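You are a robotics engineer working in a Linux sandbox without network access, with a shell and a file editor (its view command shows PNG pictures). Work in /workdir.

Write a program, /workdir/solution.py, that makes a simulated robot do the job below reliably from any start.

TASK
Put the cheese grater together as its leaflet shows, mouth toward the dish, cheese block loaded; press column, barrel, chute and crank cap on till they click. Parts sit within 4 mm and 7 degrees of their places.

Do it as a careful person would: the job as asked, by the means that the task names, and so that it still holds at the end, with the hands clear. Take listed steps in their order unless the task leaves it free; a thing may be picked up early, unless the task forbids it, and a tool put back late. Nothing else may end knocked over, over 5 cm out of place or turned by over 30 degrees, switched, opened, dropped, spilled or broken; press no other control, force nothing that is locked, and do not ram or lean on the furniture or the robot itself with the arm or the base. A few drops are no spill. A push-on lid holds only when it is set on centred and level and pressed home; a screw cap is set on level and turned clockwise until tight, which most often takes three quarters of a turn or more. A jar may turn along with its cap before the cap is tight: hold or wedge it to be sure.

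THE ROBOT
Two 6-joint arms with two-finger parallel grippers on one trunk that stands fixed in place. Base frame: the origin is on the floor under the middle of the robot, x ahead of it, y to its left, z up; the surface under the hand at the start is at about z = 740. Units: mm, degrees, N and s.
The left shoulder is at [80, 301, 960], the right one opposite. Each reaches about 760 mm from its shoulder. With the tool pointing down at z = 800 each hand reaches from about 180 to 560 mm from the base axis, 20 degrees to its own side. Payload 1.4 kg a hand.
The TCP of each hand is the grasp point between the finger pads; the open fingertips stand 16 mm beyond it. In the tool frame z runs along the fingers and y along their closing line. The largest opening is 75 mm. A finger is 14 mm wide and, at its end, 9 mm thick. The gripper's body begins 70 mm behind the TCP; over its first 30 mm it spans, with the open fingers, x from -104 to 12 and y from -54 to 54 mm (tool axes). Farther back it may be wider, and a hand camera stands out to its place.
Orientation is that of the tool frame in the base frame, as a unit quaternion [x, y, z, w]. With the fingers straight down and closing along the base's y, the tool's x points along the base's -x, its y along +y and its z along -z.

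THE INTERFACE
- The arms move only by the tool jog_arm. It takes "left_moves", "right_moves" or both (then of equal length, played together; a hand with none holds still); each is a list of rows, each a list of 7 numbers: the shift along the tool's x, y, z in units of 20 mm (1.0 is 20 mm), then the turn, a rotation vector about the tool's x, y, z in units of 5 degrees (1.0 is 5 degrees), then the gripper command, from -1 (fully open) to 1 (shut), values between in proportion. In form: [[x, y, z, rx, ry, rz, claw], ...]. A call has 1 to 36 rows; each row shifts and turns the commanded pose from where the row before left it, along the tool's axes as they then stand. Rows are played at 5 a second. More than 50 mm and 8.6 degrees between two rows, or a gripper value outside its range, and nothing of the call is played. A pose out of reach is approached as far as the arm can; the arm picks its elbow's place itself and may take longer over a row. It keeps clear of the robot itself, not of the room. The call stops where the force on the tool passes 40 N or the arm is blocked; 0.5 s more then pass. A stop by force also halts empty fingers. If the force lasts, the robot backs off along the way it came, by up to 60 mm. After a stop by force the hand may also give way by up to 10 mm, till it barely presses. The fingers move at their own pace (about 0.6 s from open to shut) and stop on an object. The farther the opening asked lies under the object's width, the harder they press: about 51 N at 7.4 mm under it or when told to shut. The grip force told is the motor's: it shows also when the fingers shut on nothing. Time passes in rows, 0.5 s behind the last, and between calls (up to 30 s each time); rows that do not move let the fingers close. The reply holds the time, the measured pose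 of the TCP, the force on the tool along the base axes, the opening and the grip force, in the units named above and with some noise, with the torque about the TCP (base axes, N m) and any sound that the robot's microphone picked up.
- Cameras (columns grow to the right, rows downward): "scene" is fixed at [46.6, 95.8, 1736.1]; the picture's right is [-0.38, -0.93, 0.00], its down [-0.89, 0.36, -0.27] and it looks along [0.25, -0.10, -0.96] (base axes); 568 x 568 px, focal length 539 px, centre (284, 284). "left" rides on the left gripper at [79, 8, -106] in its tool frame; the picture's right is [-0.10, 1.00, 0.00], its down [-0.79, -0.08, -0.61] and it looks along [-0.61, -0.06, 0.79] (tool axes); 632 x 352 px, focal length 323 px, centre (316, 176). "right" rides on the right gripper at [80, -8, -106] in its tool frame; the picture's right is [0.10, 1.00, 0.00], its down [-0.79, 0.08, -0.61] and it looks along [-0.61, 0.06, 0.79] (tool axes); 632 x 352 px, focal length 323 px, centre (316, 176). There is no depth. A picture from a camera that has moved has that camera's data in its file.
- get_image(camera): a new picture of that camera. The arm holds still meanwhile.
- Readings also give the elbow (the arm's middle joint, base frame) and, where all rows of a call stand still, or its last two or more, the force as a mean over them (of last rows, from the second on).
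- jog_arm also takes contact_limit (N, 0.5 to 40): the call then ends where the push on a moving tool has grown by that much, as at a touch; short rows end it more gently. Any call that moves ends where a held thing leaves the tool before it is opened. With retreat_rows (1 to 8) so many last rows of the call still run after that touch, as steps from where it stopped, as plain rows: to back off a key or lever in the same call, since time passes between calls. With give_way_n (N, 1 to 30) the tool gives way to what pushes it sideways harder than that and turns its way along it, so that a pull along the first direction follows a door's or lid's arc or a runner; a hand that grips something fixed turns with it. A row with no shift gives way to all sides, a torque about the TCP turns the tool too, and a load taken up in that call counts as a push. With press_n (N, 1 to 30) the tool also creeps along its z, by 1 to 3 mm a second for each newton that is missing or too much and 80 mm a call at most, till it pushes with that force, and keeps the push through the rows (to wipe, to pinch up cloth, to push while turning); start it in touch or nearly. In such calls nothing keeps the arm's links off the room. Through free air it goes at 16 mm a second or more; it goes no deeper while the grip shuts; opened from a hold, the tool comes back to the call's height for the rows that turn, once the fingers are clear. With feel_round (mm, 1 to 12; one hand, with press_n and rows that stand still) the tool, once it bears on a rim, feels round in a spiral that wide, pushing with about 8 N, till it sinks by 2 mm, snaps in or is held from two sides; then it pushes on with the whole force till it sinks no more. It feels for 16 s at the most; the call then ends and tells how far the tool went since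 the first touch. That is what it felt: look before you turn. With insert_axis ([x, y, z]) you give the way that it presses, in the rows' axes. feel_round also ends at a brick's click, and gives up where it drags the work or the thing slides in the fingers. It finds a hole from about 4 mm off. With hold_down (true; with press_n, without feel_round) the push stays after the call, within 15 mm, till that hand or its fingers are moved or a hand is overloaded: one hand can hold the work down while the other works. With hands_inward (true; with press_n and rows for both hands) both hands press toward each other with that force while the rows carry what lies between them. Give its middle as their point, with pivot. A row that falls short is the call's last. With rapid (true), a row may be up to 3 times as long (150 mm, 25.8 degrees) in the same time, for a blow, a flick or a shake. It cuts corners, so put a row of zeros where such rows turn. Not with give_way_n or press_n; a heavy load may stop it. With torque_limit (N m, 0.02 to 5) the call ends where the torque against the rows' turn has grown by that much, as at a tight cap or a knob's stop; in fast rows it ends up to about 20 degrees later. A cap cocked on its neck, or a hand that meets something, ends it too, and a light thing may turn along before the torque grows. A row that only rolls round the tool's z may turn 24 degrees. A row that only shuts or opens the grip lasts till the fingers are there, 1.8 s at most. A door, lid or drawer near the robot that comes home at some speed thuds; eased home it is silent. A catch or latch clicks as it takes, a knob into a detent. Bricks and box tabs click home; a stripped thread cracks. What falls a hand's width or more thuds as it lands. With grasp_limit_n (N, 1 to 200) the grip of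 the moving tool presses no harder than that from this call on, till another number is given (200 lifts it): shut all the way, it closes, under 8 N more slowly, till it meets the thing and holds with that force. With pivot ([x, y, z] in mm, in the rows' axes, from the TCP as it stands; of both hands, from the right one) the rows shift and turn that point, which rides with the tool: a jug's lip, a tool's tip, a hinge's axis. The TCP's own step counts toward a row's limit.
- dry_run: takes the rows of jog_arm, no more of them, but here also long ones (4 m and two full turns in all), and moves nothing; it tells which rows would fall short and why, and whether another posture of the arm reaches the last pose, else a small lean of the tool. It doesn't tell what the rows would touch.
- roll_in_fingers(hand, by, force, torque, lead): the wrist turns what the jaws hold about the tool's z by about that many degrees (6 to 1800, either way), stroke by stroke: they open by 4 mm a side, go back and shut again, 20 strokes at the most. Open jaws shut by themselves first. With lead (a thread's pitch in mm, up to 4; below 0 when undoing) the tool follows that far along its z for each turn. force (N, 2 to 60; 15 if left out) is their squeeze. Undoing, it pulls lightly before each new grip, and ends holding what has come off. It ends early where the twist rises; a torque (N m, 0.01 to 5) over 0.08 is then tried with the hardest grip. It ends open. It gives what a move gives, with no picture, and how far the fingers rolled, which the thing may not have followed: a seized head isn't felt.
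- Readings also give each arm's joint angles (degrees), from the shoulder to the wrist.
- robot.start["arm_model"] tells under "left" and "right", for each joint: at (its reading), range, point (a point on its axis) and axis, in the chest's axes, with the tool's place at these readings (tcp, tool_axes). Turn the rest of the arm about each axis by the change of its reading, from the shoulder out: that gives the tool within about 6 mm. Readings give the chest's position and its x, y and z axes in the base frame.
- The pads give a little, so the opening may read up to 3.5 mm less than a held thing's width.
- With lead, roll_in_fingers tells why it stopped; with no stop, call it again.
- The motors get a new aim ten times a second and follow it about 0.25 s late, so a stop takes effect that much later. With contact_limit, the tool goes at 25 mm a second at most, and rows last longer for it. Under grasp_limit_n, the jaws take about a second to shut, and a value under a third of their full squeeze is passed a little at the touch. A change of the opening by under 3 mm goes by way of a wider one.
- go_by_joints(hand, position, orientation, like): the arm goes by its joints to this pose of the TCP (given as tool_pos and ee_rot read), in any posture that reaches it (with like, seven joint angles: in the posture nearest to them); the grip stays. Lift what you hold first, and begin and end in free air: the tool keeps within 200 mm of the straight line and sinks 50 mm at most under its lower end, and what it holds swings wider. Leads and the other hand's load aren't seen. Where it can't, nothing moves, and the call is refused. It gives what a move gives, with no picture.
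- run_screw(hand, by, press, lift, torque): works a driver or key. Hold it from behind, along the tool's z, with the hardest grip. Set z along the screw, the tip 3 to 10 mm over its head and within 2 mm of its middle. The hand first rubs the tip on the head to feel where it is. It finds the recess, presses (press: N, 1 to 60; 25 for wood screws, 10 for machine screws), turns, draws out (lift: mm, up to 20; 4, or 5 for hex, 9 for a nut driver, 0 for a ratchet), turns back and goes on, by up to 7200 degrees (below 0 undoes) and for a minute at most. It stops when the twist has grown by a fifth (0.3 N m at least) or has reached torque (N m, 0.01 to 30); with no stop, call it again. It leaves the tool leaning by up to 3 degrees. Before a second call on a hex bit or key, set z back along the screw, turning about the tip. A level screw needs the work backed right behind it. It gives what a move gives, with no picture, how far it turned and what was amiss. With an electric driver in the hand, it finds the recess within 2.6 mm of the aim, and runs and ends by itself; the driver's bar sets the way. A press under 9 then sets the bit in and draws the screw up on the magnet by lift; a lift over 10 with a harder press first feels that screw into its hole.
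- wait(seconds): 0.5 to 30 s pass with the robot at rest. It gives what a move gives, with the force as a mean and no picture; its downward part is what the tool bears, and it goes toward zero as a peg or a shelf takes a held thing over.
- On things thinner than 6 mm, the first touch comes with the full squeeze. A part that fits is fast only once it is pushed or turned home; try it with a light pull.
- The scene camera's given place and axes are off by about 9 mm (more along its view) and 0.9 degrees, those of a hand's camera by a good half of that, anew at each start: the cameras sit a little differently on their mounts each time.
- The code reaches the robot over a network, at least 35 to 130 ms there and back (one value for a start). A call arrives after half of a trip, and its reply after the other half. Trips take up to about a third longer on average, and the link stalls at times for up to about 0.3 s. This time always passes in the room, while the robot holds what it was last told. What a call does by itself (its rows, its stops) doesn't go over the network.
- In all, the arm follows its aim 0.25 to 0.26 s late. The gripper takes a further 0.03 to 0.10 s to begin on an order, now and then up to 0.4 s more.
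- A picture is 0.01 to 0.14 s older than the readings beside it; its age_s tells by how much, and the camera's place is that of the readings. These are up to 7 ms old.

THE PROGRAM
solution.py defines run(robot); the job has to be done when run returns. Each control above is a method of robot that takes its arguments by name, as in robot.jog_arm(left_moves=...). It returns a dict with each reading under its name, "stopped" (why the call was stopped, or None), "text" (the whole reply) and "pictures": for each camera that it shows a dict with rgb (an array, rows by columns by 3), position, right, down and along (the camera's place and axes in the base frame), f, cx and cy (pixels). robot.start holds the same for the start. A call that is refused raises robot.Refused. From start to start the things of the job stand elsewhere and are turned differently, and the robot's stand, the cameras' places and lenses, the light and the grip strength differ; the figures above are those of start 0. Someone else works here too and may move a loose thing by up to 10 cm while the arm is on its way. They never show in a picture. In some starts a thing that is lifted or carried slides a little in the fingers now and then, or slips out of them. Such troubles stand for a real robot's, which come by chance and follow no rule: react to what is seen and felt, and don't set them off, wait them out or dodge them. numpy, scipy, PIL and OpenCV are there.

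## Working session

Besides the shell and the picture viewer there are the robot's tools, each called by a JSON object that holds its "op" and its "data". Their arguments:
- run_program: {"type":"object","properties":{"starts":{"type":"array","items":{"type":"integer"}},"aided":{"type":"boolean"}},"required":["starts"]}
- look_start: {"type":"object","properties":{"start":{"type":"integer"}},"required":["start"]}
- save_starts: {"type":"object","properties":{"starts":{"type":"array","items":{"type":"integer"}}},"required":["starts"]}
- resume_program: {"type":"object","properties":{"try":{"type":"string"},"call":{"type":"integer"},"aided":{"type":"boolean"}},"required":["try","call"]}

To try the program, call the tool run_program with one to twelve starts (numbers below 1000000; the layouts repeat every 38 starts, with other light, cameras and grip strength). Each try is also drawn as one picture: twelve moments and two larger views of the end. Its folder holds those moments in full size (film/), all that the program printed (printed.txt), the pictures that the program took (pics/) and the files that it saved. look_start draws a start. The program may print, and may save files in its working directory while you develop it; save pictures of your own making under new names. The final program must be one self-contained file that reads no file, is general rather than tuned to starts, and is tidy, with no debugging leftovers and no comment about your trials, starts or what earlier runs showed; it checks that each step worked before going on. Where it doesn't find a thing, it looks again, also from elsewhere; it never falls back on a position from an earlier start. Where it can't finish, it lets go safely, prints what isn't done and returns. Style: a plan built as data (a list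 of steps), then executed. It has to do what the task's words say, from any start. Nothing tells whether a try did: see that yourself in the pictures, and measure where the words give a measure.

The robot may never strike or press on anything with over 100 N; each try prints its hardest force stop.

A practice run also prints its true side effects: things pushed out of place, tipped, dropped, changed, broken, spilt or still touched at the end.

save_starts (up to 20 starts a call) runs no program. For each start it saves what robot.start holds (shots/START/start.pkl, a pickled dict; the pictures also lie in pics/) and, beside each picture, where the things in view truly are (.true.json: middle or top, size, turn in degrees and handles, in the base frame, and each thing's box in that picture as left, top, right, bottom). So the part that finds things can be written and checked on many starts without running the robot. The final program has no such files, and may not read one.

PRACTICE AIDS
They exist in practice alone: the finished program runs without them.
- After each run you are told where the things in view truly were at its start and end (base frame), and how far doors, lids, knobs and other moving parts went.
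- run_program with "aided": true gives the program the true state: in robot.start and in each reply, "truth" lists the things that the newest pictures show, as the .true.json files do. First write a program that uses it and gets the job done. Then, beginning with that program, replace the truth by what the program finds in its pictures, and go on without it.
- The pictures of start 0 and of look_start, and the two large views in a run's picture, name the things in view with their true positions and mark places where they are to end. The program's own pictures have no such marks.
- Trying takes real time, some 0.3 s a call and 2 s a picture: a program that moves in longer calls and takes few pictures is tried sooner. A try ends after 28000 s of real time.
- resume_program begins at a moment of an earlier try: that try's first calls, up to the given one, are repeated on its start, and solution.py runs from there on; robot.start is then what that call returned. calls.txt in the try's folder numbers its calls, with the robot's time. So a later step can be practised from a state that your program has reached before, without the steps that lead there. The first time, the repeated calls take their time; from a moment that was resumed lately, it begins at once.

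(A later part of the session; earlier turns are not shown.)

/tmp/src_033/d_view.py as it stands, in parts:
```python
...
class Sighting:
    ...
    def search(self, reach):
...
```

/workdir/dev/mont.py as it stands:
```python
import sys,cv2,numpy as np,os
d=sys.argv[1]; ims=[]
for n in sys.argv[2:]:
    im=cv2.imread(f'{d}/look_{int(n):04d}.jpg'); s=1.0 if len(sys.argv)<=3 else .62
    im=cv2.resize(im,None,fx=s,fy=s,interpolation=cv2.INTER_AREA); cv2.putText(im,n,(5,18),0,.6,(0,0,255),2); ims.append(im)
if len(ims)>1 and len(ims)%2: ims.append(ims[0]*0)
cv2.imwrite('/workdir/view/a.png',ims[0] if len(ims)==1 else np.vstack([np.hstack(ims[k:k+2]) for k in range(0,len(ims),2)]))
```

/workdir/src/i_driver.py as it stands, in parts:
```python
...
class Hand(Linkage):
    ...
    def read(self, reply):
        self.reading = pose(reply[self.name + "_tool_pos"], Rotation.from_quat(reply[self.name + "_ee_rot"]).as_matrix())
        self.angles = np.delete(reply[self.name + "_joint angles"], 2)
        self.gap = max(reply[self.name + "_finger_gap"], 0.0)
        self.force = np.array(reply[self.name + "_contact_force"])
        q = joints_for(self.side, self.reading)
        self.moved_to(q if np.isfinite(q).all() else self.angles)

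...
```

```bash
cd /workdir; grep -n "STEP put the cap" runs/034_start206/log.txt runs/034_start207/log.txt runs/034_start197/log.txt; for r in 034_start206 034_start207; do echo == $r; awk '/STEP put the cap/{f=1} f' runs/$r/log.txt | grep -v "jog\|step \|held" | sed 's/lag.*//; s/  */ /g' | cut -c1-170 | awk '/PRESS lined/{g=1} g' | head -62; done
```

```text
runs/034_start206/log.txt:1328:[809 1056s] STEP put the cap in its place clicks 2-0/2
runs/034_start206/log.txt:1544:[910 1191s] STEP put the cap in its place clicks 3-1/2
runs/034_start206/log.txt:1548:[910 1191s] STEP put the cap in its place clicks 3-1/2
runs/034_start206/log.txt:1552:[910 1191s] STEP put the cap in its place clicks 3-1/2
runs/034_start206/log.txt:1556:[910 1191s] STEP put the cap in its place clicks 3-1/2
runs/034_start206/log.txt:1560:[910 1191s] STEP put the cap in its place clicks 3-1/2
runs/034_start206/log.txt:1564:[910 1191s] STEP put the cap in its place clicks 3-1/2
runs/034_start207/log.txt:1256:[761 992s] STEP put the cap in its place clicks 2-0/2
runs/034_start207/log.txt:1576:[926 1203s] STEP put the cap in its place clicks 4-2/3
runs/034_start207/log.txt:1583:[930 1210s] STEP put the cap in its place clicks 4-2/3
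runs/034_start207/log.txt:1631:[956 1239s] STEP put the cap in its place clicks 4-2/3
runs/034_start207/log.txt:1668:[976 1262s] STEP put the cap in its place clicks 4-2/3
runs/034_start207/log.txt:1702:[995 1284s] STEP put the cap in its place clicks 4-2/3
runs/034_start207/log.txt:1710:[999 1289s] STEP put the cap in its place clicks 4-2/3
runs/034_start197/log.txt:909:[538 696s] STEP put the cap in its place clicks 2-0/2
runs/034_start197/log.txt:1206:[686 884s] STEP put the cap in its place clicks 3-1/2
== 034_start206
[860 1125s] PRESS lined cap left 10.8 [-0.5 0.3 10.8 -0. 0.3 -0.1] F [ 1.1 -0.2 1.4] clicks 2 0
[861 1126s] slide r short 9.5 left 9.6 push 0.0 res 3.6 side [ 0.7 -0.3 2.3] F [-3.2 -2.5 2.1] 
[862 1127s] slide r short 8.3 left 8.6 push 0.0 res 4.5 side [-0.1 0.1 1.4] F [-3. -3.6 0.7] 
[863 1128s] slide r short 8.3 left 8.7 push 0.0 res 5.4 side [-0. 0. 1.8] F [-4.4 -3.9 1. ] 
[864 1129s] slide r short 7.6 left 8.4 push 1.5 res 5.6 side [-0. 0. 1.2] F [-3.1 -4.7 -1. ] 
[865 1130s] slide r short 7.7 left 8.7 push 0.5 res 6.6 side [-0.3 0.1 2.1] F [-3.5 -5.6 2. ] 
[866 1131s] slide r short 7.1 left 7.9 push 2.0 res 3.0 side [-0.6 0.3 1.7] F [-1.9 -2.4 1.2] 
[867 1132s] slide r short 6.0 left 8.0 push 2.0 res 7.3 side [-0.1 0.1 1.2] F [-4.4 -6. 1.6] 
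[868 1133s] slide r short 5.3 left 8.4 push 1.0 res 8.7 side [-0.5 0.3 2.1] F [-6. -6.8 2.4] 
[868 1133s] PRESS touched cap left 8.4 [ 2.2 -0.4 5.3 0.1 -0.4 -0.5] F [-6. -6.8 2.4] clicks 2 0
[869 1134s] feel short 4.5 left 7.4 res 6.4 drag 1.6 want [-0.3 0.2 0.4] at [-0.3 0.1 -1.1] F [-3.3 -5.5 -0.6] 0.5
[870 1135s] feel short 4.1 left 7.4 res 8.3 drag 1.6 want [ 0.5 -0.2 0.6] at [ 2.1 -1. -0.7] F [-7.4 -5.7 0.9] 0.7
[871 1136s] feel short 3.1 left 7.1 res 4.2 drag 1.6 want [ 0.8 -0.4 -0.3] at [ 0.3 -0.1 -3.4] F [-1.1 -4.1 2.6] 0.6
[872 1136s] slide r short 2.2 left 8.0 push 0.0 res 9.9 side [ 0.3 -0.1 3. ] F [-6.1 -8. 3.7] 
[873 1138s] feel short 1.8 left 6.2 res 0.3 drag 2.4 want [ 0.3 -0.1 -1.1] at [ 0.9 -0.4 -4.8] F [ 2.3 -1.4 -2.2] 0.6
[874 1138s] feel short 1.2 left 5.8 res 2.4 drag 2.8 want [-0.6 0.3 -1.1] at [ 0. -0. -2.6] F [ 0.9 -3.1 -3.3] 0.2
[875 1140s] feel short 0.3 left 6.0 res 5.4 drag 3.1 want [-1.2 0.6 -0.3] at [-1.4 0.6 -1.5] F [-1.8 -5.2 -3.5] 0.2
[876 1140s] feel short -0.3 left 6.1 res 6.0 drag 3.5 want [-1.2 0.6 0.7] at [-0.7 0.3 -0.8] F [-2.3 -5.6 -3.2] 0.4
[877 1141s] feel short -0.7 left 6.5 res 8.5 drag 3.5 want [-0.7 0.3 1.4] at [-0.6 0.3 -0.2] F [-5.4 -6.9 -1.8] 0.5
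[878 1142s] feel short -0.6 left 6.4 res 6.5 drag 3.1 want [ 0.2 -0.1 1.7] at [ 2.6 -1.2 0.8] F [-5. -4.9 -3. ] 0.7
[879 1143s] feel short 0.2 left 6.6 res 3.0 drag 0.0 want [ 1.1 -0.5 1.4] at [-3.6 1.7 -2.5] F [ 1.5 -4.1 -2.8] 1.2
[880 1144s] feel short 0.0 left 4.9 res 3.5 drag 0.1 want [ 1.6 -0.8 0.6] at [ 1.3 -0.6 -1.6] F [-1.8 -3. -0.2] 0.5
[881 1145s] slide r short -0.5 left 5.7 push 0.0 res 9.8 side [ 0.8 -0.4 2.8] F [-6.1 -7.9 3.5] 
[881 1145s] PRESS engaged cap left 5.7 [ 4.2 -1.5 -0.5 -0.3 -0.5 -0.3] F [-6.1 -7.9 3.5] clicks 2 0
[882 1146s] text: heard: pop
[882 1146s] slide r short -0.3 left 2.7 push 2.0 res 4.1 side [-1.2 0.6 2.6] F [-2.3 -3.5 -0.1] 
[882 1146s] slide l short 2.7 left 2.7 push 2.0 res 2.6 side [ 0.6 -0.3 1. ] F [-1.1 3.3 0. ] 
[883 1147s] text: heard: snap
[883 1147s] slide r short -0.0 left 2.0 push 3.5 res 2.9 side [-0.8 0.4 2.2] F [-0.1 -3.1 0.7] 
[883 1147s] slide l short 1.6 left 2.0 push 3.5 res 5.3 side [ 0.7 -0.3 0.8] F [1.7 5.1 0. ] 
[886 1150s] PRESS finished cap left 4.5 [ 6.1 -0.7 0.6 -0.1 -0.5 0. ] F [-1.9 -2.9 2. ] clicks 3 1
[886 1150s] PRESS relaxed cap left 4.5 [ 6.1 -0.7 0.6 -0.1 -0.5 0. ] F [-1.9 -2.9 2. ] clicks 3 1
[893 1158s] LOOK r dish:0.61/64/1 barrel:0.81/131/4 crank:0.76/112/20 column:0.58/21/1 | miss ['cap'] lost [] cap(s0.45 n67 u4 c1.00 v1.00)
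[893 1158s] MOVED drum 857 [478.0, 109.0, 860.0] -27.0 -> 893 [481.0, 115.0, 860.0] 12.0 tilt 89
[893 1158s] MOVED crank 857 [457.0, 70.0, 834.0] 105.0 -> 893 [465.0, 66.0, 835.0] 73.0 tilt 93
[897 1168s] LOOK r drum:0.88/34/6 dish:0.79/89/10 barrel:0.76/254/8 foot:0.83/276/4 column:0.82/84/2 crank:0.55/164/6 chute:0.76/107/2 pusher:0.95/36/1 | miss ['cap'] los
[900 1174s] LOOK r drum:0.92/14/1 dish:0.81/99/3 barrel:0.77/228/4 foot:0.80/258/2 column:0.90/102/3 cheese:0.88/117/3 chute:0.94/65/0 pusher:0.59/30/2 | miss ['crank', '
[903 1178s] LOOK r dish:0.55/34/2 barrel:0.78/230/3 column:0.80/109/3 foot:0.93/177/0 crank:0.78/185/19 pusher:0.91/39/1 chute:0.77/30/0 | miss ['cap'] lost [] cap(s0.49 
[906 1183s] LOOK r hopper:0.80/393/5 dish:0.82/95/0 column:0.87/112/1 foot:0.78/255/0 chute:0.81/237/0 drum:0.83/21/1 crank:0.78/164/1 barrel:0.82/135/1 pusher:0.76/116/1
[906 1183s] SEATED cap False False OFF truth@906 [448.0, 70.0, 750.0] yaw 163.0 tilt 90 z [737.0, 763.0] | 
[906 1183s] STEP find the parts clicks 3-1/2
[910 1191s] LOOK l dish:0.67/222/3 foot:0.79/316/4 hopper:0.75/253/6 barrel:0.82/140/3 crank:0.69/185/2 drum:0.75/97/12 pusher:0.62/125/4 column:0.89/72/1 cap:0.85/58/1 c
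[910 1191s] STEP stand up the parts that have toppled clicks 3-1/2
[910 1191s] CHOOSE cap [433.2 63. 750.6] yaw 66 tilt 90 truth@910 [448.0, 70.0, 750.0] yaw 163.0 tilt 90 z [737.0, 763.0] take -inf end 35 direct -inf stops 1 score -inf
[910 1191s] CHOOSE cap [433.2 63. 750.6] yaw 66 tilt 90 truth@910 [448.0, 70.0, 750.0] yaw 163.0 tilt 90 z [737.0, 763.0] take -inf end 35 direct -inf stops 1 score -inf
[910 1191s] CHOOSE cap [433.2 63. 750.6] yaw 66 tilt 90 truth@910 [448.0, 70.0, 750.0] yaw 163.0 tilt 90 z [737.0, 763.0] take -inf end 37 direct -inf stops 1 score -inf
[910 1191s] CHOOSE cap [433.2 63. 750.6] yaw 66 tilt 90 truth@910 [448.0, 70.0, 750.0] yaw 163.0 tilt 90 z [737.0, 763.0] take -inf end 37 direct -inf stops 1 score -inf
[910 1191s] SETBACK stand_up < attempt :: <run_path>.Setback: the cap cannot be stood up
[910 1191s] STEP stand up the parts that have toppled clicks 3-1/2
[910 1191s] CHOOSE cap [433.2 63. 750.6] yaw 66 tilt 90 truth@910 [448.0, 70.0, 750.0] yaw 163.0 tilt 90 z [737.0, 763.0] take -inf end 35 direct -inf stops 1 score -inf
[910 1191s] CHOOSE cap [433.2 63. 750.6] yaw 66 tilt 90 truth@910 [448.0, 70.0, 750.0] yaw 163.0 tilt 90 z [737.0, 763.0] take -inf end 35 direct -inf stops 1 score -inf
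[910 1191s] CHOOSE cap [433.2 63. 750.6] yaw 66 tilt 90 truth@910 [448.0, 70.0, 750.0] yaw 163.0 tilt 90 z [737.0, 763.0] take -inf end 37 direct -inf stops 1 score -inf
[910 1191s] CHOOSE cap [433.2 63. 750.6] yaw 66 tilt 90 truth@910 [448.0, 70.0, 750.0] yaw 163.0 tilt 90 z [737.0, 763.0] take -inf end 37 direct -inf stops 1 score -inf
[910 1191s] SETBACK stand_up < attempt :: <run_path>.Setback: the cap cannot be stood up
[910 1191s] STEP stand up the parts that have toppled clicks 3-1/2
[910 1191s] CHOOSE cap [433.2 63. 750.6] yaw 66 tilt 90 truth@910 [448.0, 70.0, 750.0] yaw 163.0 tilt 90 z [737.0, 763.0] take -inf end 35 direct -inf stops 1 score -inf
[910 1191s] CHOOSE cap [433.2 63. 750.6] yaw 66 tilt 90 truth@910 [448.0, 70.0, 750.0] yaw 163.0 tilt 90 z [737.0, 763.0] take -inf end 35 direct -inf stops 1 score -inf
[910 1191s] CHOOSE cap [433.2 63. 750.6] yaw 66 tilt 90 truth@910 [448.0, 70.0, 750.0] yaw 163.0 tilt 90 z [737.0, 763.0] take -inf end 37 direct -inf stops 1 score -inf
[910 1191s] CHOOSE cap [433.2 63. 750.6] yaw 66 tilt 90 truth@910 [448.0, 70.0, 750.0] yaw 163.0 tilt 90 z [737.0, 763.0] take -inf end 37 direct -inf stops 1 score -inf
[910 1191s] SETBACK stand_up < attempt :: <run_path>.Setback: the cap cannot be stood up
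[910 1191s] STEP stand up the parts that have toppled clicks 3-1/2
[910 1191s] CHOOSE cap [433.2 63. 750.6] yaw 66 tilt 90 truth@910 [448.0, 70.0, 750.0] yaw 163.0 tilt 90 z [737.0, 763.0] take -inf end 35 direct -inf stops 1 score -inf
== 034_start207
[850 1118s] PRESS lined cap left 12.2 [ 0.1 -0.3 12.2 0. -0.1 -0.2] F [1.7 0.5 0.3] clicks 2 0
[851 1119s] slide l short 10.6 left 10.6 push 0.0 res 0.6 side [0.4 0.2 2.3] F [-2.5 -0.4 0.5] 
[852 1120s] slide l short 8.8 left 8.8 push 0.0 res 0.1 side [-0.2 -0.1 0.3] F [ 1.3 0.6 -2. ] 
[853 1121s] slide l short 7.3 left 7.3 push 0.0 res 1.9 side [0.4 0.2 0.3] F [-2.7 0.9 0.9] 
[854 1122s] slide l short 5.3 left 5.3 push 0.0 res 0.3 side [0.8 0.4 0.5] F [-0.8 0.1 2.3] 
[855 1122s] slide l short 3.5 left 3.5 push 0.0 res 1.2 side [0.3 0.2 0.8] F [-0.7 1. 0.8] 
[855 1122s] PRESS touched cap left 3.5 [ 0.5 0.8 3.5 -0.1 -0.1 0.3] F [-0.7 1. 0.8] clicks 2 0
[856 1124s] slide l short 2.5 left 2.9 push 0.0 res 5.4 side [-0. 0. 1.1] F [-3.5 4.5 4.9] 
[857 1124s] slide l short 1.9 left 2.5 push 0.0 res 6.5 side [-0.6 -0.2 0.7] F [-4.9 5.1 2.9] 
[858 1125s] slide l short 1.0 left 2.1 push 1.5 res 8.6 side [-0.5 -0.2 0.3] F [-8.4 5.9 3.5] 
[858 1125s] PRESS engaged cap left 2.1 [ 1.1 0.4 1. -0.2 -0.4 0.7] F [-8.4 5.9 3.5] clicks 2 0
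[859 1126s] slide l short 0.9 left 1.7 push 2.0 res 3.1 side [-0.4 -0.2 0.2] F [0. 3.4 1.9] 
[859 1126s] slide r short 0.5 left 0.7 push 2.0 res 4.1 side [-0.9 -0.4 -1. ] F [ 0.2 -4.3 1.6] 
[860 1127s] slide l short 0.7 left 1.1 push 3.5 res 4.9 side [-0.5 -0.2 0.2] F [-1. 5. 2.2] 
[860 1127s] slide r short -0.7 left -0.5 push 3.5 res 4.1 side [ 0.4 0.1 -1.8] F [ 4.9 -2.3 0.7] 
[861 1128s] slide l short 0.4 left 0.7 push 5.0 res 4.6 side [-1.4 -0.6 -0.4] F [-3.3 3.5 -1.4] 
[861 1128s] slide r short -1.1 left -0.5 push 5.0 res 6.1 side [ 1.6 0.7 -1.1] F [ 7.9 -3.2 -0.8] 
[862 1129s] slide l short -0.1 left 0.6 push 6.5 res 7.1 side [-1.4 -0.6 -0.6] F [-0.4 7.5 -2.5] 
[862 1129s] slide r short -1.7 left -1.1 push 6.5 res 6.6 side [ 1. 0.4 -2.1] F [-1.8 -8. 1.6] 
[863 1130s] slide l short -0.7 left 0.0 push 8.0 res 7.4 side [-3.2 -1.4 -0.9] F [-2.5 7. 1.7] 
[863 1130s] slide r short -3.3 left -2.6 push 8.0 res 7.1 side [3.3 1.5 0.2] F [ 7.5 -4.4 1. ] 
[864 1131s] slide l short -1.8 left -1.0 push 9.5 res 7.4 side [-2.7 -1.2 -1.2] F [ 0.6 8.3 -1.2] 
[864 1131s] slide r short -3.2 left -2.3 push 9.5 res 8.5 side [ 3.2 1.4 -0.8] F [ 7.9 -5.9 -2. ] 
[865 1132s] slide l short -2.1 left -0.9 push 11.0 res 10.6 side [-2.8 -1.2 -1. ] F [-2.6 10.4 0. ] 
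[865 1132s] slide r short -3.9 left -2.6 push 11.0 res 11.6 side [ 3.5 1.5 -1. ] F [ 8.3 -9. -0.8] 
[866 1133s] slide l short -2.4 left -1.0 push 12.5 res 12.2 side [-3.2 -1.4 -1. ] F [-0.8 13. 0.6] 
[866 1133s] slide r short -4.2 left -2.9 push 12.5 res 11.0 side [ 3.4 1.5 -0.7] F [ -2.3 -13. 1.1] 
[867 1134s] slide l short -2.6 left -1.1 push 14.0 res 12.6 side [-3.2 -1.4 -1. ] F [-5.4 11.4 1. ] 
[867 1134s] slide r short -4.6 left -3.2 push 14.0 res 12.0 side [ 4. 1.7 -0.9] F [ 9.2 -9. 0.7] 
[868 1135s] slide l short -3.0 left -1.1 push 15.5 res 14.8 side [-3.4 -1.6 -1.8] F [-5.3 13.8 -2.3] 
[868 1135s] slide r short -4.9 left -3.5 push 15.5 res 12.1 side [ 4. 1.7 -0.9] F [ -0.5 -13.5 -0.7] 
[869 1136s] text: heard: pop
[869 1136s] slide l short -3.3 left -1.4 push 17.0 res 15.5 side [-3.5 -1.5 -0.6] F [-9.5 12.9 2. ] 
[869 1136s] slide r short -5.3 left -3.5 push 17.0 res 14.4 side [ 4.3 1.9 -0.8] F [ 11.4 -10.7 -0.3] 
[870 1137s] slide l short -3.7 left -1.6 push 18.5 res 16.6 side [-3.8 -1.7 -1.2] F [-4.8 16.1 1.5] 
[870 1137s] slide r short -5.4 left -3.6 push 18.5 res 14.5 side [ 4.5 2. -0.2] F [ 3.5 -14.3 0.8] 
[871 1138s] text: heard: snap
[871 1138s] slide l short -4.0 left -1.8 push 20.0 res 17.0 side [-4. -1.8 -1.6] F [-6.7 15.5 -2.7] 
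[871 1138s] slide r short -6.4 left -4.0 push 20.0 res 18.0 side [ 5.2 2.3 -1. ] F [ 12. -14.4 -1.1] 
[874 1141s] text: heard: pop
[874 1141s] PRESS finished cap left -0.9 [ 3.5 -3.8 -0.9 -0.3 -1.5 -0.4] F [-5.1 1. 1.3] clicks 3 2
[874 1141s] PRESS relaxed cap left -0.9 [ 3.5 -3.8 -0.9 -0.3 -1.5 -0.4] F [-5.1 1. 1.3] clicks 3 2
[875 1143s] text: heard: snap
[882 1150s] LOOK l dish:0.61/124/1 hopper:0.75/201/1 barrel:0.80/127/2 pusher:0.86/146/0 foot:0.94/62/0 crank:0.73/116/7 column:0.71/28/0 cap:0.56/55/2 | miss [] lost []
[882 1150s] SEATED cap True True [-0.3 0.7 -1.6 0.2 -1.2 0. ] truth@882 [398.0, 324.0, 747.0] yaw -81.0 tilt 180 z [740.0, 755.0] | truth@882 [417.0, 158.0, 861.0] yaw -1
[882 1150s] STEP put the barrel in its place clicks 4-2/3
[882 1150s] CHOOSE barrel [401.3 161.7 812.6] yaw 113 tilt 1 truth@882 [418.0, 151.0, 857.0] yaw 108.0 tilt 1 z [813.0, 900.0] take 34 end 34 direct 34 stops 1 score 34
[887 1163s] LOOK l foot:0.92/92/1 barrel:0.80/318/20 drum:0.67/48/5 chute:0.82/237/0 cheese:0.86/112/0 hopper:0.85/34/0 crank:0.88/30/0 | miss [] lost []
[892 1168s] LOOK l barrel:0.77/323/2 drum:0.78/36/0 chute:0.81/192/0 column:0.87/28/2 foot:0.86/116/0 cheese:0.87/107/0 crank:0.71/40/1 | miss [] lost [] cap(s0.10 n42 u1
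[898 1176s] slide l short 0.7 left 0.7 push 0.0 res 2.0 side [-0. 0.1 0. ] F [-3.5 2.4 2. ] 
[899 1177s] slide l short 1.1 left 1.1 push 0.0 res 1.2 side [-0.7 -0.2 -0. ] F [-3.8 1.7 1.2] 
[900 1178s] slide l short 0.8 left 1.3 push 1.5 res 5.8 side [-0.5 -0. -0. ] F [ 2.2 -0.5 5.8] 
[901 1179s] slide l short 0.1 left 0.9 push 3.2 res 8.2 side [-0.8 -1. -0. ] F [-3.5 1.3 8.2] 
[902 1180s] slide l short 0.1 left 1.0 push 2.2 res 8.5 side [-0.3 -0.2 -0. ] F [-1.8 0.6 8.5] 
[903 1181s] slide l short -0.2 left 0.6 push 4.1 res 8.3 side [-0.4 -0.2 -0. ] F [-3.6 2.2 8.3] 
[904 1182s] slide l short -0.4 left 0.8 push 6.2 res 10.8 side [-0.4 -0.5 -0. ] F [-3.1 2. 10.8] 
[905 1183s] slide l short -0.7 left 1.2 push 8.6 res 15.7 side [-0.1 -0.1 -0. ] F [ 1.1 -0.6 15.7] 
[906 1184s] slide l short -1.2 left 1.5 push 11.4 res 20.5 side [-0.1 -0.5 -0. ] F [ 1.5 -1.2 20.5] 
[907 1185s] slide l short -1.6 left 1.0 push 14.6 res 19.7 side [-0.2 -0.5 -0. ] F [-0.8 0.6 19.7] 
[908 1186s] slide l short -2.0 left 1.2 push 18.3 res 23.7 side [1.1 0.7 0. ] F [ 0.4 0.2 23.7] 
[909 1186s] slide l short -3.6 left 0.2 push 22.5 res 27.9 side [ 1.9 -1.5 0. ] F [ 0.3 -1.6 27.9] 
[910 1188s] slide l short -4.9 left -1.1 push 21.5 res 27.6 side [ 2.3 -1.6 0. ] F [-2. -0.1 27.6] 
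```

```bash
cd /workdir; cat > /tmp/pinch.py <<'E'
import glob,re,sys
for d in sorted(glob.glob('runs/03[0-9]_start*')+glob.glob('runs/02[5-9]_start*')):
    try: L=open(d+'/log.txt').read().splitlines()
    except: continue
    for i,l in enumerate(L):
        if 'PRESS engaged cap' in l:
            out=[];sl=[]
            for m in L[i+1:]:
                if 'PRESS' in m or 'SETBACK' in m: break
                if 'heard' in m: out.append((m.split('heard:')[1].strip(),len(sl)//2))
                if ' slide ' in m: sl.append(m)
            def f(m):
                g=re.search(r'slide (.) short (\S+) left (\S+) push (\S+) res (\S+) side \[([^\]]*)\]',m)
                import numpy as np
                return f"{g[1]} L{g[3]} p{g[4]} r{g[5]} s{np.linalg.norm([float(x) for x in g[6].split()]):.1f}"
            print(d[5:],re.search(r'left (\S+)',l)[1],out,'|',' / '.join(f(m) for m in sl[-4:]))
E
python /tmp/pinch.py
```

```text
032_start117 2.3 [('snap', 1)] | r L1.4 p2.0 r6.9 s0.5 / l L0.2 p2.0 r3.3 s2.7 / r L0.6 p3.5 r8.5 s1.2 / l L0.2 p3.5 r6.3 s2.5
033_start160 0.1 [('snap', 4)] | r L-0.9 p6.5 r4.2 s0.2 / l L0.3 p6.5 r9.9 s0.7 / r L-1.1 p8.0 r11.8 s0.6 / l L0.0 p8.0 r10.2 s0.7
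033_start161 0.8 [('snap', 5)] | l L-0.8 p8.0 r9.7 s1.4 / r L-0.0 p8.0 r8.2 s2.7 / l L-1.5 p9.5 r12.5 s1.3 / r L-0.0 p9.5 r10.2 s3.2
033_start172 1.7 [('snap', 3)] | r L1.0 p5.0 r9.1 s1.2 / l L2.8 p5.0 r8.7 s2.2 / r L1.0 p6.5 r11.3 s1.7 / l L2.9 p6.5 r8.9 s1.8
033_start175 2.0 [('snap', 3)] | r L1.6 p5.0 r9.3 s0.4 / l L0.6 p5.0 r6.8 s1.4 / r L0.7 p6.5 r10.7 s0.8 / l L0.5 p6.5 r8.8 s1.5
033_start176 1.0 [('snap', 5)] | r L0.0 p8.0 r7.7 s0.9 / l L-0.0 p8.0 r8.6 s0.3 / r L-0.3 p9.5 r11.4 s0.4 / l L-0.2 p9.5 r11.1 s1.1
033_start180 0.7 [('snap', 7)] | r L-1.5 p11.0 r16.1 s0.6 / l L3.4 p11.0 r10.8 s3.0 / r L-1.7 p12.5 r20.0 s1.1 / l L3.0 p12.5 r11.7 s2.1
033_start181 2.9 [] | 
033_start188 4.0 [('snap', 4)] | r L2.0 p6.5 r10.6 s2.1 / l L1.0 p6.5 r7.0 s3.0 / r L1.1 p8.0 r13.3 s2.4 / l L1.0 p8.0 r8.3 s2.8
034_start191 2.0 [('snap', 6)] | r L0.4 p9.5 r8.5 s1.7 / l L0.2 p9.5 r6.5 s1.2 / r L-0.5 p11.0 r7.7 s1.0 / l L0.2 p11.0 r10.2 s1.1
034_start196 2.7 [('snap', 3)] | r L2.4 p5.0 r8.1 s0.4 / l L1.5 p5.0 r8.6 s1.3 / r L1.7 p6.5 r8.2 s0.5 / l L1.4 p6.5 r8.7 s1.2
034_start197 -0.8 [] | r L-9.4 p21.5 r24.2 s3.7 / l L3.4 p21.5 r18.4 s3.5 / r L-9.9 p23.0 r26.9 s4.2 / l L3.7 p23.0 r19.2 s3.4
034_start197 1.4 [('snap', 4)] | r L-0.7 p6.5 r9.3 s1.0 / l L0.6 p6.5 r7.5 s1.2 / r L-0.9 p8.0 r12.5 s2.6 / l L1.2 p8.0 r10.0 s0.7
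034_start200 -0.2 [('snap', 2)] | r L-1.8 p3.5 r7.2 s1.5 / l L0.5 p3.5 r6.4 s1.0 / r L-1.8 p5.0 r10.3 s1.3 / l L1.1 p5.0 r6.3 s0.8
034_start201 0.7 [('snap', 3)] | l L-0.4 p5.0 r8.7 s1.5 / r L1.0 p5.0 r7.3 s0.8 / l L-1.1 p6.5 r8.7 s0.7 / r L1.2 p6.5 r9.1 s1.0
034_start206 5.7 [('pop', 0), ('snap', 1)] | r L2.7 p2.0 r4.1 s2.9 / l L2.7 p2.0 r2.6 s1.2 / r L2.0 p3.5 r2.9 s2.4 / l L2.0 p3.5 r5.3 s1.1
034_start207 2.1 [('pop', 10), ('snap', 12), ('pop', 13)] | l L-1.6 p18.5 r16.6 s4.3 / r L-3.6 p18.5 r14.5 s4.9 / l L-1.8 p20.0 r17.0 s4.7 / r L-4.0 p20.0 r18.0 s5.8
034_start209 0.5 [('snap', 5)] | r L-1.1 p8.0 r10.5 s1.2 / l L0.9 p8.0 r8.4 s1.3 / r L-2.1 p9.5 r8.4 s1.4 / l L1.1 p9.5 r10.3 s0.8
034_start212 1.3 [] | 
034_start215 1.4 [] | 
034_start223 2.5 [('snap', 3)] | l L1.4 p5.0 r8.1 s1.0 / r L1.2 p5.0 r7.2 s1.8 / l L0.8 p6.5 r8.2 s1.1 / r L0.6 p6.5 r10.2 s1.0
034_start227 0.7 [('snap', 4)] | r L0.1 p6.5 r8.0 s0.6 / l L0.0 p6.5 r7.6 s0.8 / r L-0.2 p8.0 r9.0 s0.3 / l L0.2 p8.0 r9.9 s0.4
```

```bash
cd /workdir; awk '/STEP put the cap/{f=1} f' runs/034_start207/log.txt | grep -v "jog\|step " | sed 's/lag.*//; s/  */ /g' | cut -c1-210 | head -52; rm -f view/a.png; ls runs/034_start207/look_08[0-9]*.jpg | xargs -n1 basename | tr '\n' ' '
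```

```text
[761 992s] STEP put the cap in its place clicks 2-0/2
[761 992s] CHOOSE cap [387.9 -80.7 739.7] yaw -1 tilt 0 truth@761 [402.0, -90.0, 747.0] yaw 178.0 tilt 0 z [740.0, 755.0] take 35 end 30 direct 6 stops 31 score 20
[761 992s] CHOOSE cap [387.9 -80.7 739.7] yaw -1 tilt 0 truth@761 [402.0, -90.0, 747.0] yaw 178.0 tilt 0 z [740.0, 755.0] take 35 end 30 direct 22 stops 1 score 23
[766 1008s] LOOK r chute:0.87/236/1 pusher:0.67/186/1 cheese:0.80/117/1 foot:0.73/97/0 cap:0.84/92/0 | miss [] lost []
[770 1013s] LOOK r pusher:0.61/190/1 chute:0.83/187/1 cheese:0.80/117/0 cap:0.81/91/1 foot:0.75/50/0 | miss [] lost []
[780 1023s] LOOK r chute:0.86/233/1 pusher:0.65/187/2 cheese:0.82/117/1 foot:0.65/66/0 cap:0.79/42/1 | miss [] lost []
[780 1023s] held [ -0.1 -0. 19.1 -126.3 126.4 -2.2]
[782 1024s] LOOK r chute:0.85/233/0 pusher:0.66/187/1 cheese:0.81/117/0 foot:0.65/66/0 cap:0.80/42/0 | miss [] lost []
[782 1024s] held [ 0.1 -0. 18.6 -126. 126. -3. ]
[785 1031s] LOOK r column:0.83/52/6 foot:0.94/57/0 barrel:0.83/67/4 cap:0.81/42/0 | miss [] lost []
[785 1031s] held [ 0.2 0. 18.3 -125.8 125.8 -3.3]
[791 1037s] slide r short 0.7 left 1.4 push 0.0 res 7.2 side [-1.2 1.8 0. ] F [2.1 4.7 7.2] 
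[800 1046s] LOOK r foot:0.86/105/3 column:0.83/60/2 cap:0.74/91/0 barrel:0.88/68/3 | miss [] lost []
[800 1046s] CHOOSE cap [321.7 112.8 740. ] yaw 60 tilt 0 truth@800 [339.0, 105.0, 747.0] yaw -112.0 tilt 0 z [740.0, 755.0] take 33 end 30 direct 23 stops 1 score 23
[805 1060s] LOOK l foot:0.77/195/0 dish:0.78/210/4 cap:0.80/66/3 chute:0.79/51/0 | miss [] lost []
[810 1065s] LOOK l foot:0.78/195/4 dish:0.70/164/2 cap:0.80/49/1 | miss [] lost []
[818 1073s] LOOK l foot:0.74/217/4 dish:0.69/207/1 column:0.95/46/0 cap:0.88/33/1 chute:0.75/23/0 barrel:0.87/24/3 | miss [] lost []
[818 1073s] held [ -4.2 0.1 19.3 167.3 26.7 45.4]
[821 1081s] LOOK l hopper:0.70/396/1 foot:0.93/119/1 dish:0.58/100/1 pusher:0.86/133/0 barrel:0.81/93/2 crank:0.83/83/2 column:0.80/42/1 cap:0.69/31/1 | miss [] lost []
[821 1081s] held [ -3.4 0.1 18.1 167.4 26.9 45.4]
[825 1089s] LOOK r barrel:0.78/341/1 foot:0.84/270/1 drum:0.79/63/4 column:0.79/99/0 crank:0.79/181/24 cap:0.81/50/4 | miss [] lost []
[825 1089s] backing [29.3]
[829 1096s] LOOK r foot:0.68/70/0 dish:0.80/243/9 drum:0.86/178/2 barrel:0.85/121/1 column:0.92/42/0 | miss [] lost []
[836 1104s] slide r short -1.6 left -1.6 push 0.0 res 1.2 side [1.8 0.8 0.1] F [ 3.2 0.1 -0.8] 
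[837 1105s] slide r short -2.4 left -2.4 push 0.0 res 0.6 side [ 0.1 -0. -1.5] F [-6.3 -3.4 0.4] 
[838 1106s] slide r short -2.4 left -2.2 push 0.0 res 3.7 side [0.3 0.1 0.1] F [ 6.6 -1.2 -0.8] 
[839 1106s] slide r short -3.0 left -2.6 push 1.0 res 5.1 side [0.4 0.2 0.3] F [ 4.8 -3.4 0.6] 
[840 1108s] slide r short -2.4 left -2.4 push 0.0 res 2.0 side [-1.1 -0.5 -1.1] F [-6. -4.8 1.2] 
[841 1108s] slide r short -2.6 left -2.2 push 1.0 res 4.7 side [-0.5 -0.2 -0.9] F [ 6.2 -2.4 0.6] 
[842 1109s] slide r short -2.9 left -2.4 push 1.0 res 5.6 side [-0.6 -0.3 -0.9] F [ 7.2 -2.9 0.5] 
[846 1112s] LOOK l hopper:0.68/397/1 dish:0.72/89/3 foot:0.94/102/3 pusher:0.72/133/0 barrel:0.76/92/0 crank:0.69/96/2 column:0.68/40/0 cap:0.63/33/1 | miss [] lost []
[846 1112s] held [ -4. 0.2 19.3 167. 26.4 45. ]
[850 1118s] PRESS lined cap left 12.2 [ 0.1 -0.3 12.2 0. -0.1 -0.2] F [1.7 0.5 0.3] clicks 2 0
[851 1119s] slide l short 10.6 left 10.6 push 0.0 res 0.6 side [0.4 0.2 2.3] F [-2.5 -0.4 0.5] 
[852 1120s] slide l short 8.8 left 8.8 push 0.0 res 0.1 side [-0.2 -0.1 0.3] F [ 1.3 0.6 -2. ] 
[853 1121s] slide l short 7.3 left 7.3 push 0.0 res 1.9 side [0.4 0.2 0.3] F [-2.7 0.9 0.9] 
[854 1122s] slide l short 5.3 left 5.3 push 0.0 res 0.3 side [0.8 0.4 0.5] F [-0.8 0.1 2.3] 
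[855 1122s] slide l short 3.5 left 3.5 push 0.0 res 1.2 side [0.3 0.2 0.8] F [-0.7 1. 0.8] 
[855 1122s] PRESS touched cap left 3.5 [ 0.5 0.8 3.5 -0.1 -0.1 0.3] F [-0.7 1. 0.8] clicks 2 0
[856 1124s] slide l short 2.5 left 2.9 push 0.0 res 5.4 side [-0. 0. 1.1] F [-3.5 4.5 4.9] 
[857 1124s] slide l short 1.9 left 2.5 push 0.0 res 6.5 side [-0.6 -0.2 0.7] F [-4.9 5.1 2.9] 
[858 1125s] slide l short 1.0 left 2.1 push 1.5 res 8.6 side [-0.5 -0.2 0.3] F [-8.4 5.9 3.5] 
[858 1125s] PRESS engaged cap left 2.1 [ 1.1 0.4 1. -0.2 -0.4 0.7] F [-8.4 5.9 3.5] clicks 2 0
[859 1126s] slide l short 0.9 left 1.7 push 2.0 res 3.1 side [-0.4 -0.2 0.2] F [0. 3.4 1.9] 
[859 1126s] slide r short 0.5 left 0.7 push 2.0 res 4.1 side [-0.9 -0.4 -1. ] F [ 0.2 -4.3 1.6] 
[860 1127s] slide l short 0.7 left 1.1 push 3.5 res 4.9 side [-0.5 -0.2 0.2] F [-1. 5. 2.2] 
[860 1127s] slide r short -0.7 left -0.5 push 3.5 res 4.1 side [ 0.4 0.1 -1.8] F [ 4.9 -2.3 0.7] 
[861 1128s] slide l short 0.4 left 0.7 push 5.0 res 4.6 side [-1.4 -0.6 -0.4] F [-3.3 3.5 -1.4] 
[861 1128s] slide r short -1.1 left -0.5 push 5.0 res 6.1 side [ 1.6 0.7 -1.1] F [ 7.9 -3.2 -0.8] 
[862 1129s] slide l short -0.1 left 0.6 push 6.5 res 7.1 side [-1.4 -0.6 -0.6] F [-0.4 7.5 -2.5] 
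[862 1129s] slide r short -1.7 left -1.1 push 6.5 res 6.6 side [ 1. 0.4 -2.1] F [-1.8 -8. 1.6] 
[863 1130s] slide l short -0.7 left 0.0 push 8.0 res 7.4 side [-3.2 -1.4 -0.9] F [-2.5 7. 1.7] 
look_0800.jpg look_0805.jpg look_0810.jpg look_0818.jpg look_0821.jpg look_0825.jpg look_0829.jpg look_0846.jpg look_0882.jpg look_0887.jpg look_0892.jpg 
```

```bash
cd /workdir; rm -f view/a.png; python dev/mont.py runs/034_start207 818 825 846 882
```

```text
(no output)
```

View /workdir/view/a.png

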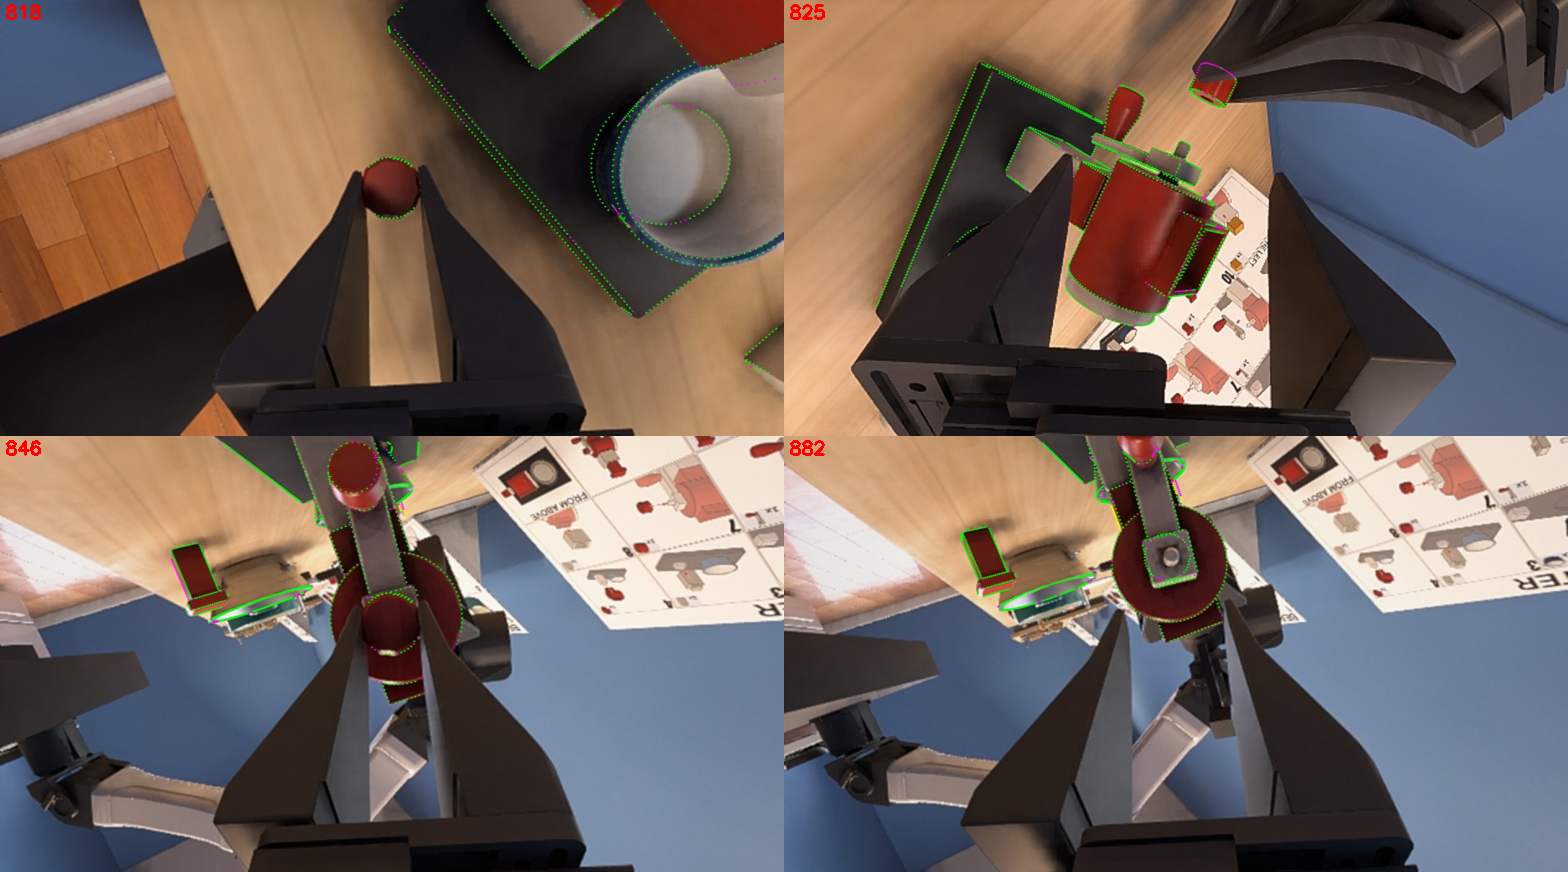

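```bash
cd /workdir; grep "MOVED\|SEATED" runs/034_start207/log.txt | cut -c1-250; awk '/^\[829 /{f=1} /^\[876 /{f=0} f' runs/034_start207/log.txt | grep "jog r\|step r" | sed 's/  */ /g' | cut -c1-150 | head -40; rm -f view/a.png; python dev/mont.py runs/034_start207 829 887
```

```text
[55 77s] MOVED foot 51 [414.0, 147.0, 758.0] 99.0 -> 55 [432.0, 205.0, 758.0] 98.0 tilt 0
[192 246s] SEATED dish True False [-0.5  0.1  0.6 -0.2  0.1  0. ] truth@192 [450.0, 78.0, 770.0] yaw -146.0 tilt 0 z [753.0, 788.0] | truth@192 [435.0, 113.0, 758.0] yaw 113.0 tilt 0 z [740.0, 776.0]
[258 320s] SEATED column True True [ 0.1 -0.2  0.4 -0.   0.5 -0.2] truth@258 [417.0, 154.0, 793.0] yaw 113.0 tilt 0 z [758.0, 827.0] | truth@258 [435.0, 113.0, 758.0] yaw 113.0 tilt 0 z [740.0, 776.0]
[328 403s] SEATED barrel True True [ 0.1  0.2  0.5 -0.1 -0.1  0.2] truth@328 [419.0, 151.0, 856.0] yaw 113.0 tilt 0 z [813.0, 899.0] | truth@328 [435.0, 113.0, 758.0] yaw 113.0 tilt 0 z [740.0, 776.0]
[586 758s] MOVED drum 566 [420.0, 147.0, 860.0] -157.0 -> 586 [416.0, 158.0, 861.0] -157.0 tilt 91
[586 758s] SEATED drum True False [ 0.9  0.1 -0.4  0.2  0.4  0. ] truth@586 [416.0, 158.0, 861.0] yaw -157.0 tilt 91 z [831.0, 890.0] | truth@586 [419.0, 151.0, 857.0] yaw 113.0 tilt 1 z [813.0, 900.0]
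[761 992s] SEATED crank True False [-0.5 -0.6  1.8  0.3  0.2 -1.2] truth@761 [401.0, 201.0, 833.0] yaw -32.0 tilt 96 z [794.0, 872.0] | truth@761 [416.0, 159.0, 861.0] yaw -157.0 tilt 92 z [830.0, 891.0]
[882 1150s] SEATED cap True True [-0.3  0.7 -1.6  0.2 -1.2  0. ] truth@882 [398.0, 324.0, 747.0] yaw -81.0 tilt 180 z [740.0, 755.0] | truth@882 [417.0, 158.0, 861.0] yaw -163.0 tilt 91 z [830.0, 891.0]
[926 1203s] SEATED barrel True True [ 0.  -1.   1.4 -0.5  0.3 -0.2] truth@926 [419.0, 150.0, 856.0] yaw 113.0 tilt 0 z [813.0, 899.0] | truth@926 [435.0, 113.0, 758.0] yaw 113.0 tilt 0 z [740.0, 776.0]
[959 1242s] MOVED crank 938 [402.0, 200.0, 834.0] -19.0 -> 959 [409.0, 204.0, 838.0] 24.0 tilt 89
[830 1098s] jog r 2 sum [ 4.9 1.2 5.5 -0.3 0.2 -0. ] at [429.8 99.9 868.2] F [-5.8 -2. 1.7] gap 47.6 
[830 1098s] step r miss [ 0. -0.1 -1. ] 0.2 lag [ 0.1 -0.3 0.8 -1.5 -0.4 0.8]
[831 1099s] jog r 2 sum [ 2.4 -0.7 5. 0.1 0.1 0.1] at [427.4 103.6 865.9] F [ 3. 0.5 -1.1] gap 47.6 
[831 1099s] step r miss [-0.6 1. 1.1] 0.3 lag [ 0.2 -0.4 0.4 -0.9 -0.4 0.8]
[832 1100s] jog r 2 sum [ 3.9 -0.7 5.2 0. 0.2 0.1] at [423. 109.3 863. ] F [ 0.5 0. -2.3] gap 47.6 
[832 1100s] step r miss [0.8 0.2 3.7] 0.5 lag [ 0.1 -0.7 0.2 -0.6 -0.4 0.5]
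[833 1101s] jog r 2 sum [ 1. 1.2 -2.2 -0.3 0. -0.1] at [424.7 109. 865.1] F [ 6.7 2.5 -2. ] gap 47.6 
[833 1101s] step r miss [-0.9 0.5 1.6] 0.7 lag [-0. -0.2 -0.1 -0.1 -0.4 -0. ]
[834 1102s] jog r 2 sum [-0.6 -2.2 1.3 0.4 -1.4 -0.4] at [423.4 109.6 868.6] F [ 7.4 2. -2. ] gap 47.6 
[834 1102s] step r miss [ 0.4 -0.1 -1.8] 0.3 lag [ 0. 0. -0.4 0.7 1. -0.7]
[835 1103s] jog r 2 sum [-2.5 -0.6 1.6 0.2 -0. 0.1] at [423.2 109.6 867.6] F [-0.5 -0.1 -1.1] gap 47.6 
[835 1103s] step r miss [ 0.5 -0.1 -0.8] 0.3 lag [ 0. 0.3 -0.4 0.7 0.8 -0.7]
[836 1104s] jog r 2 sum [ 0.8 0.1 1.7 0.1 -0.1 -0.1] at [421.4 110.3 866.5] F [ 3.2 0.1 -0.8] gap 47.6 
[837 1105s] jog r 2 sum [ 1. 0.2 1.4 0. -0.1 -0.3] at [422.7 111.9 868.3] F [-6.3 -3.4 0.4] gap 47.6 
[838 1106s] jog r 2 sum [ 2.6 2.7 -0.8 -0.7 0.1 0.2] at [422.5 111.7 866.7] F [ 6.6 -1.2 -0.8] gap 47.6 
[839 1106s] jog r 2 sum [ 1.7 -0.5 1.1 0.4 1.1 -0.1] at [422.2 112.1 866.4] F [ 4.8 -3.4 0.6] gap 47.6 
[840 1108s] jog r 2 sum [-0.8 0.6 -0.9 -0.1 -0. 0.2] at [423.8 112.3 867.8] F [-6. -4.8 1.2] gap 47.6 
[841 1108s] jog r 2 sum [ 0.1 -1.6 1.2 0.2 0.2 -0.1] at [423.1 112.1 867.5] F [ 6.2 -2.4 0.6] gap 47.3 
[842 1109s] jog r 2 sum [ 1. 1.2 -0.2 -0.2 0.1 -0.3] at [423.1 112.4 867.5] F [ 7.2 -2.9 0.5] gap 47.6 
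[859 1126s] jog r 2 sum [-4.3 -3.7 1.2 0.8 -1.5 0.1] at [423.8 111.8 867.8] F [ 0.2 -4.3 1.6] gap 47.4 
[860 1127s] jog r 2 sum [ 6.5 1.1 -1. -0.4 1.1 -1.3] at [422.1 112.5 868.6] F [ 4.9 -2.3 0.7] gap 47.7 
[861 1128s] jog r 2 sum [1. 0.6 0.4 0. 0.5 1.1] at [420.7 112.1 867.7] F [ 7.9 -3.2 -0.8] gap 47.6 
[862 1129s] jog r 2 sum [ 0.1 0.2 1.8 0.2 0.3 -0.1] at [421.1 113. 868.8] F [-1.8 -8. 1.6] gap 47.8 
[863 1130s] jog r 2 sum [-0.2 -1.9 2.1 0.4 0.2 0.1] at [418.4 113.4 866.3] F [ 7.5 -4.4 1. ] gap 47.4 
[864 1131s] jog r 2 sum [ 4. 0.8 -1.1 -0.3 -0.1 -0.4] at [418.5 113.4 867.3] F [ 7.9 -5.9 -2. ] gap 47.6 
[865 1132s] jog r 2 sum [ 2.3 -0.2 1.6 0.2 0.2 -0.4] at [417.9 113.9 867.5] F [ 8.3 -9. -0.8] gap 47.6 
[866 1133s] jog r 2 sum [-1. -0.8 2. 0.3 0.7 0.3] at [417.9 114.3 867.3] F [ -2.3 -13. 1.1] gap 47.7 
[867 1134s] jog r 2 sum [ 2. -1. 0.1 0.1 0. -0. ] at [417.2 114.4 867.3] F [ 9.2 -9. 0.7] gap 47.5 
[868 1135s] jog r 2 sum [ 1.6 0.1 0.6 -0. -0.1 -0.5] at [417.1 114.7 867.4] F [ -0.5 -13.5 -0.7] gap 47.4 
[869 1136s] jog r 2 sum [ 1.4 -0.9 1.3 0.2 0.5 0.1] at [416.6 114.9 867.3] F [ 11.4 -10.7 -0.3] gap 47.4 
[870 1137s] jog r 2 sum [-1. -0.7 1.7 0.2 0.2 0.1] at [416.4 114.9 866.6] F [ 3.5 -14.3 0.8] gap 47.4 
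[871 1138s] jog r 2 sum [ 4. 0.2 0.6 -0. -0.3 -0.5] at [415.3 115.4 867.4] F [ 12. -14.4 -1.1] gap 47.4 
[872 1139s] jog r 2 sum [-7.6 -0.4 -4. -0.3 -1.3 0.5] at [416.6 114.2 867.2] F [ 0.8 -12.7 0.9] gap 47.4 
[873 1140s] jog r 2 sum [-6.6 0.2 -3.9 -0.2 -1.4 0.4] at [417.6 112.7 866.8] F [ 0. -6.3 0.3] gap 47.4 
[874 1141s] jog r 2 sum [-3.8 0.6 -3.1 -0.2 -0.6 0.1] at [419. 111.3 865.9] F [ 5.1 0.2 -1.5] gap 47.7 
```

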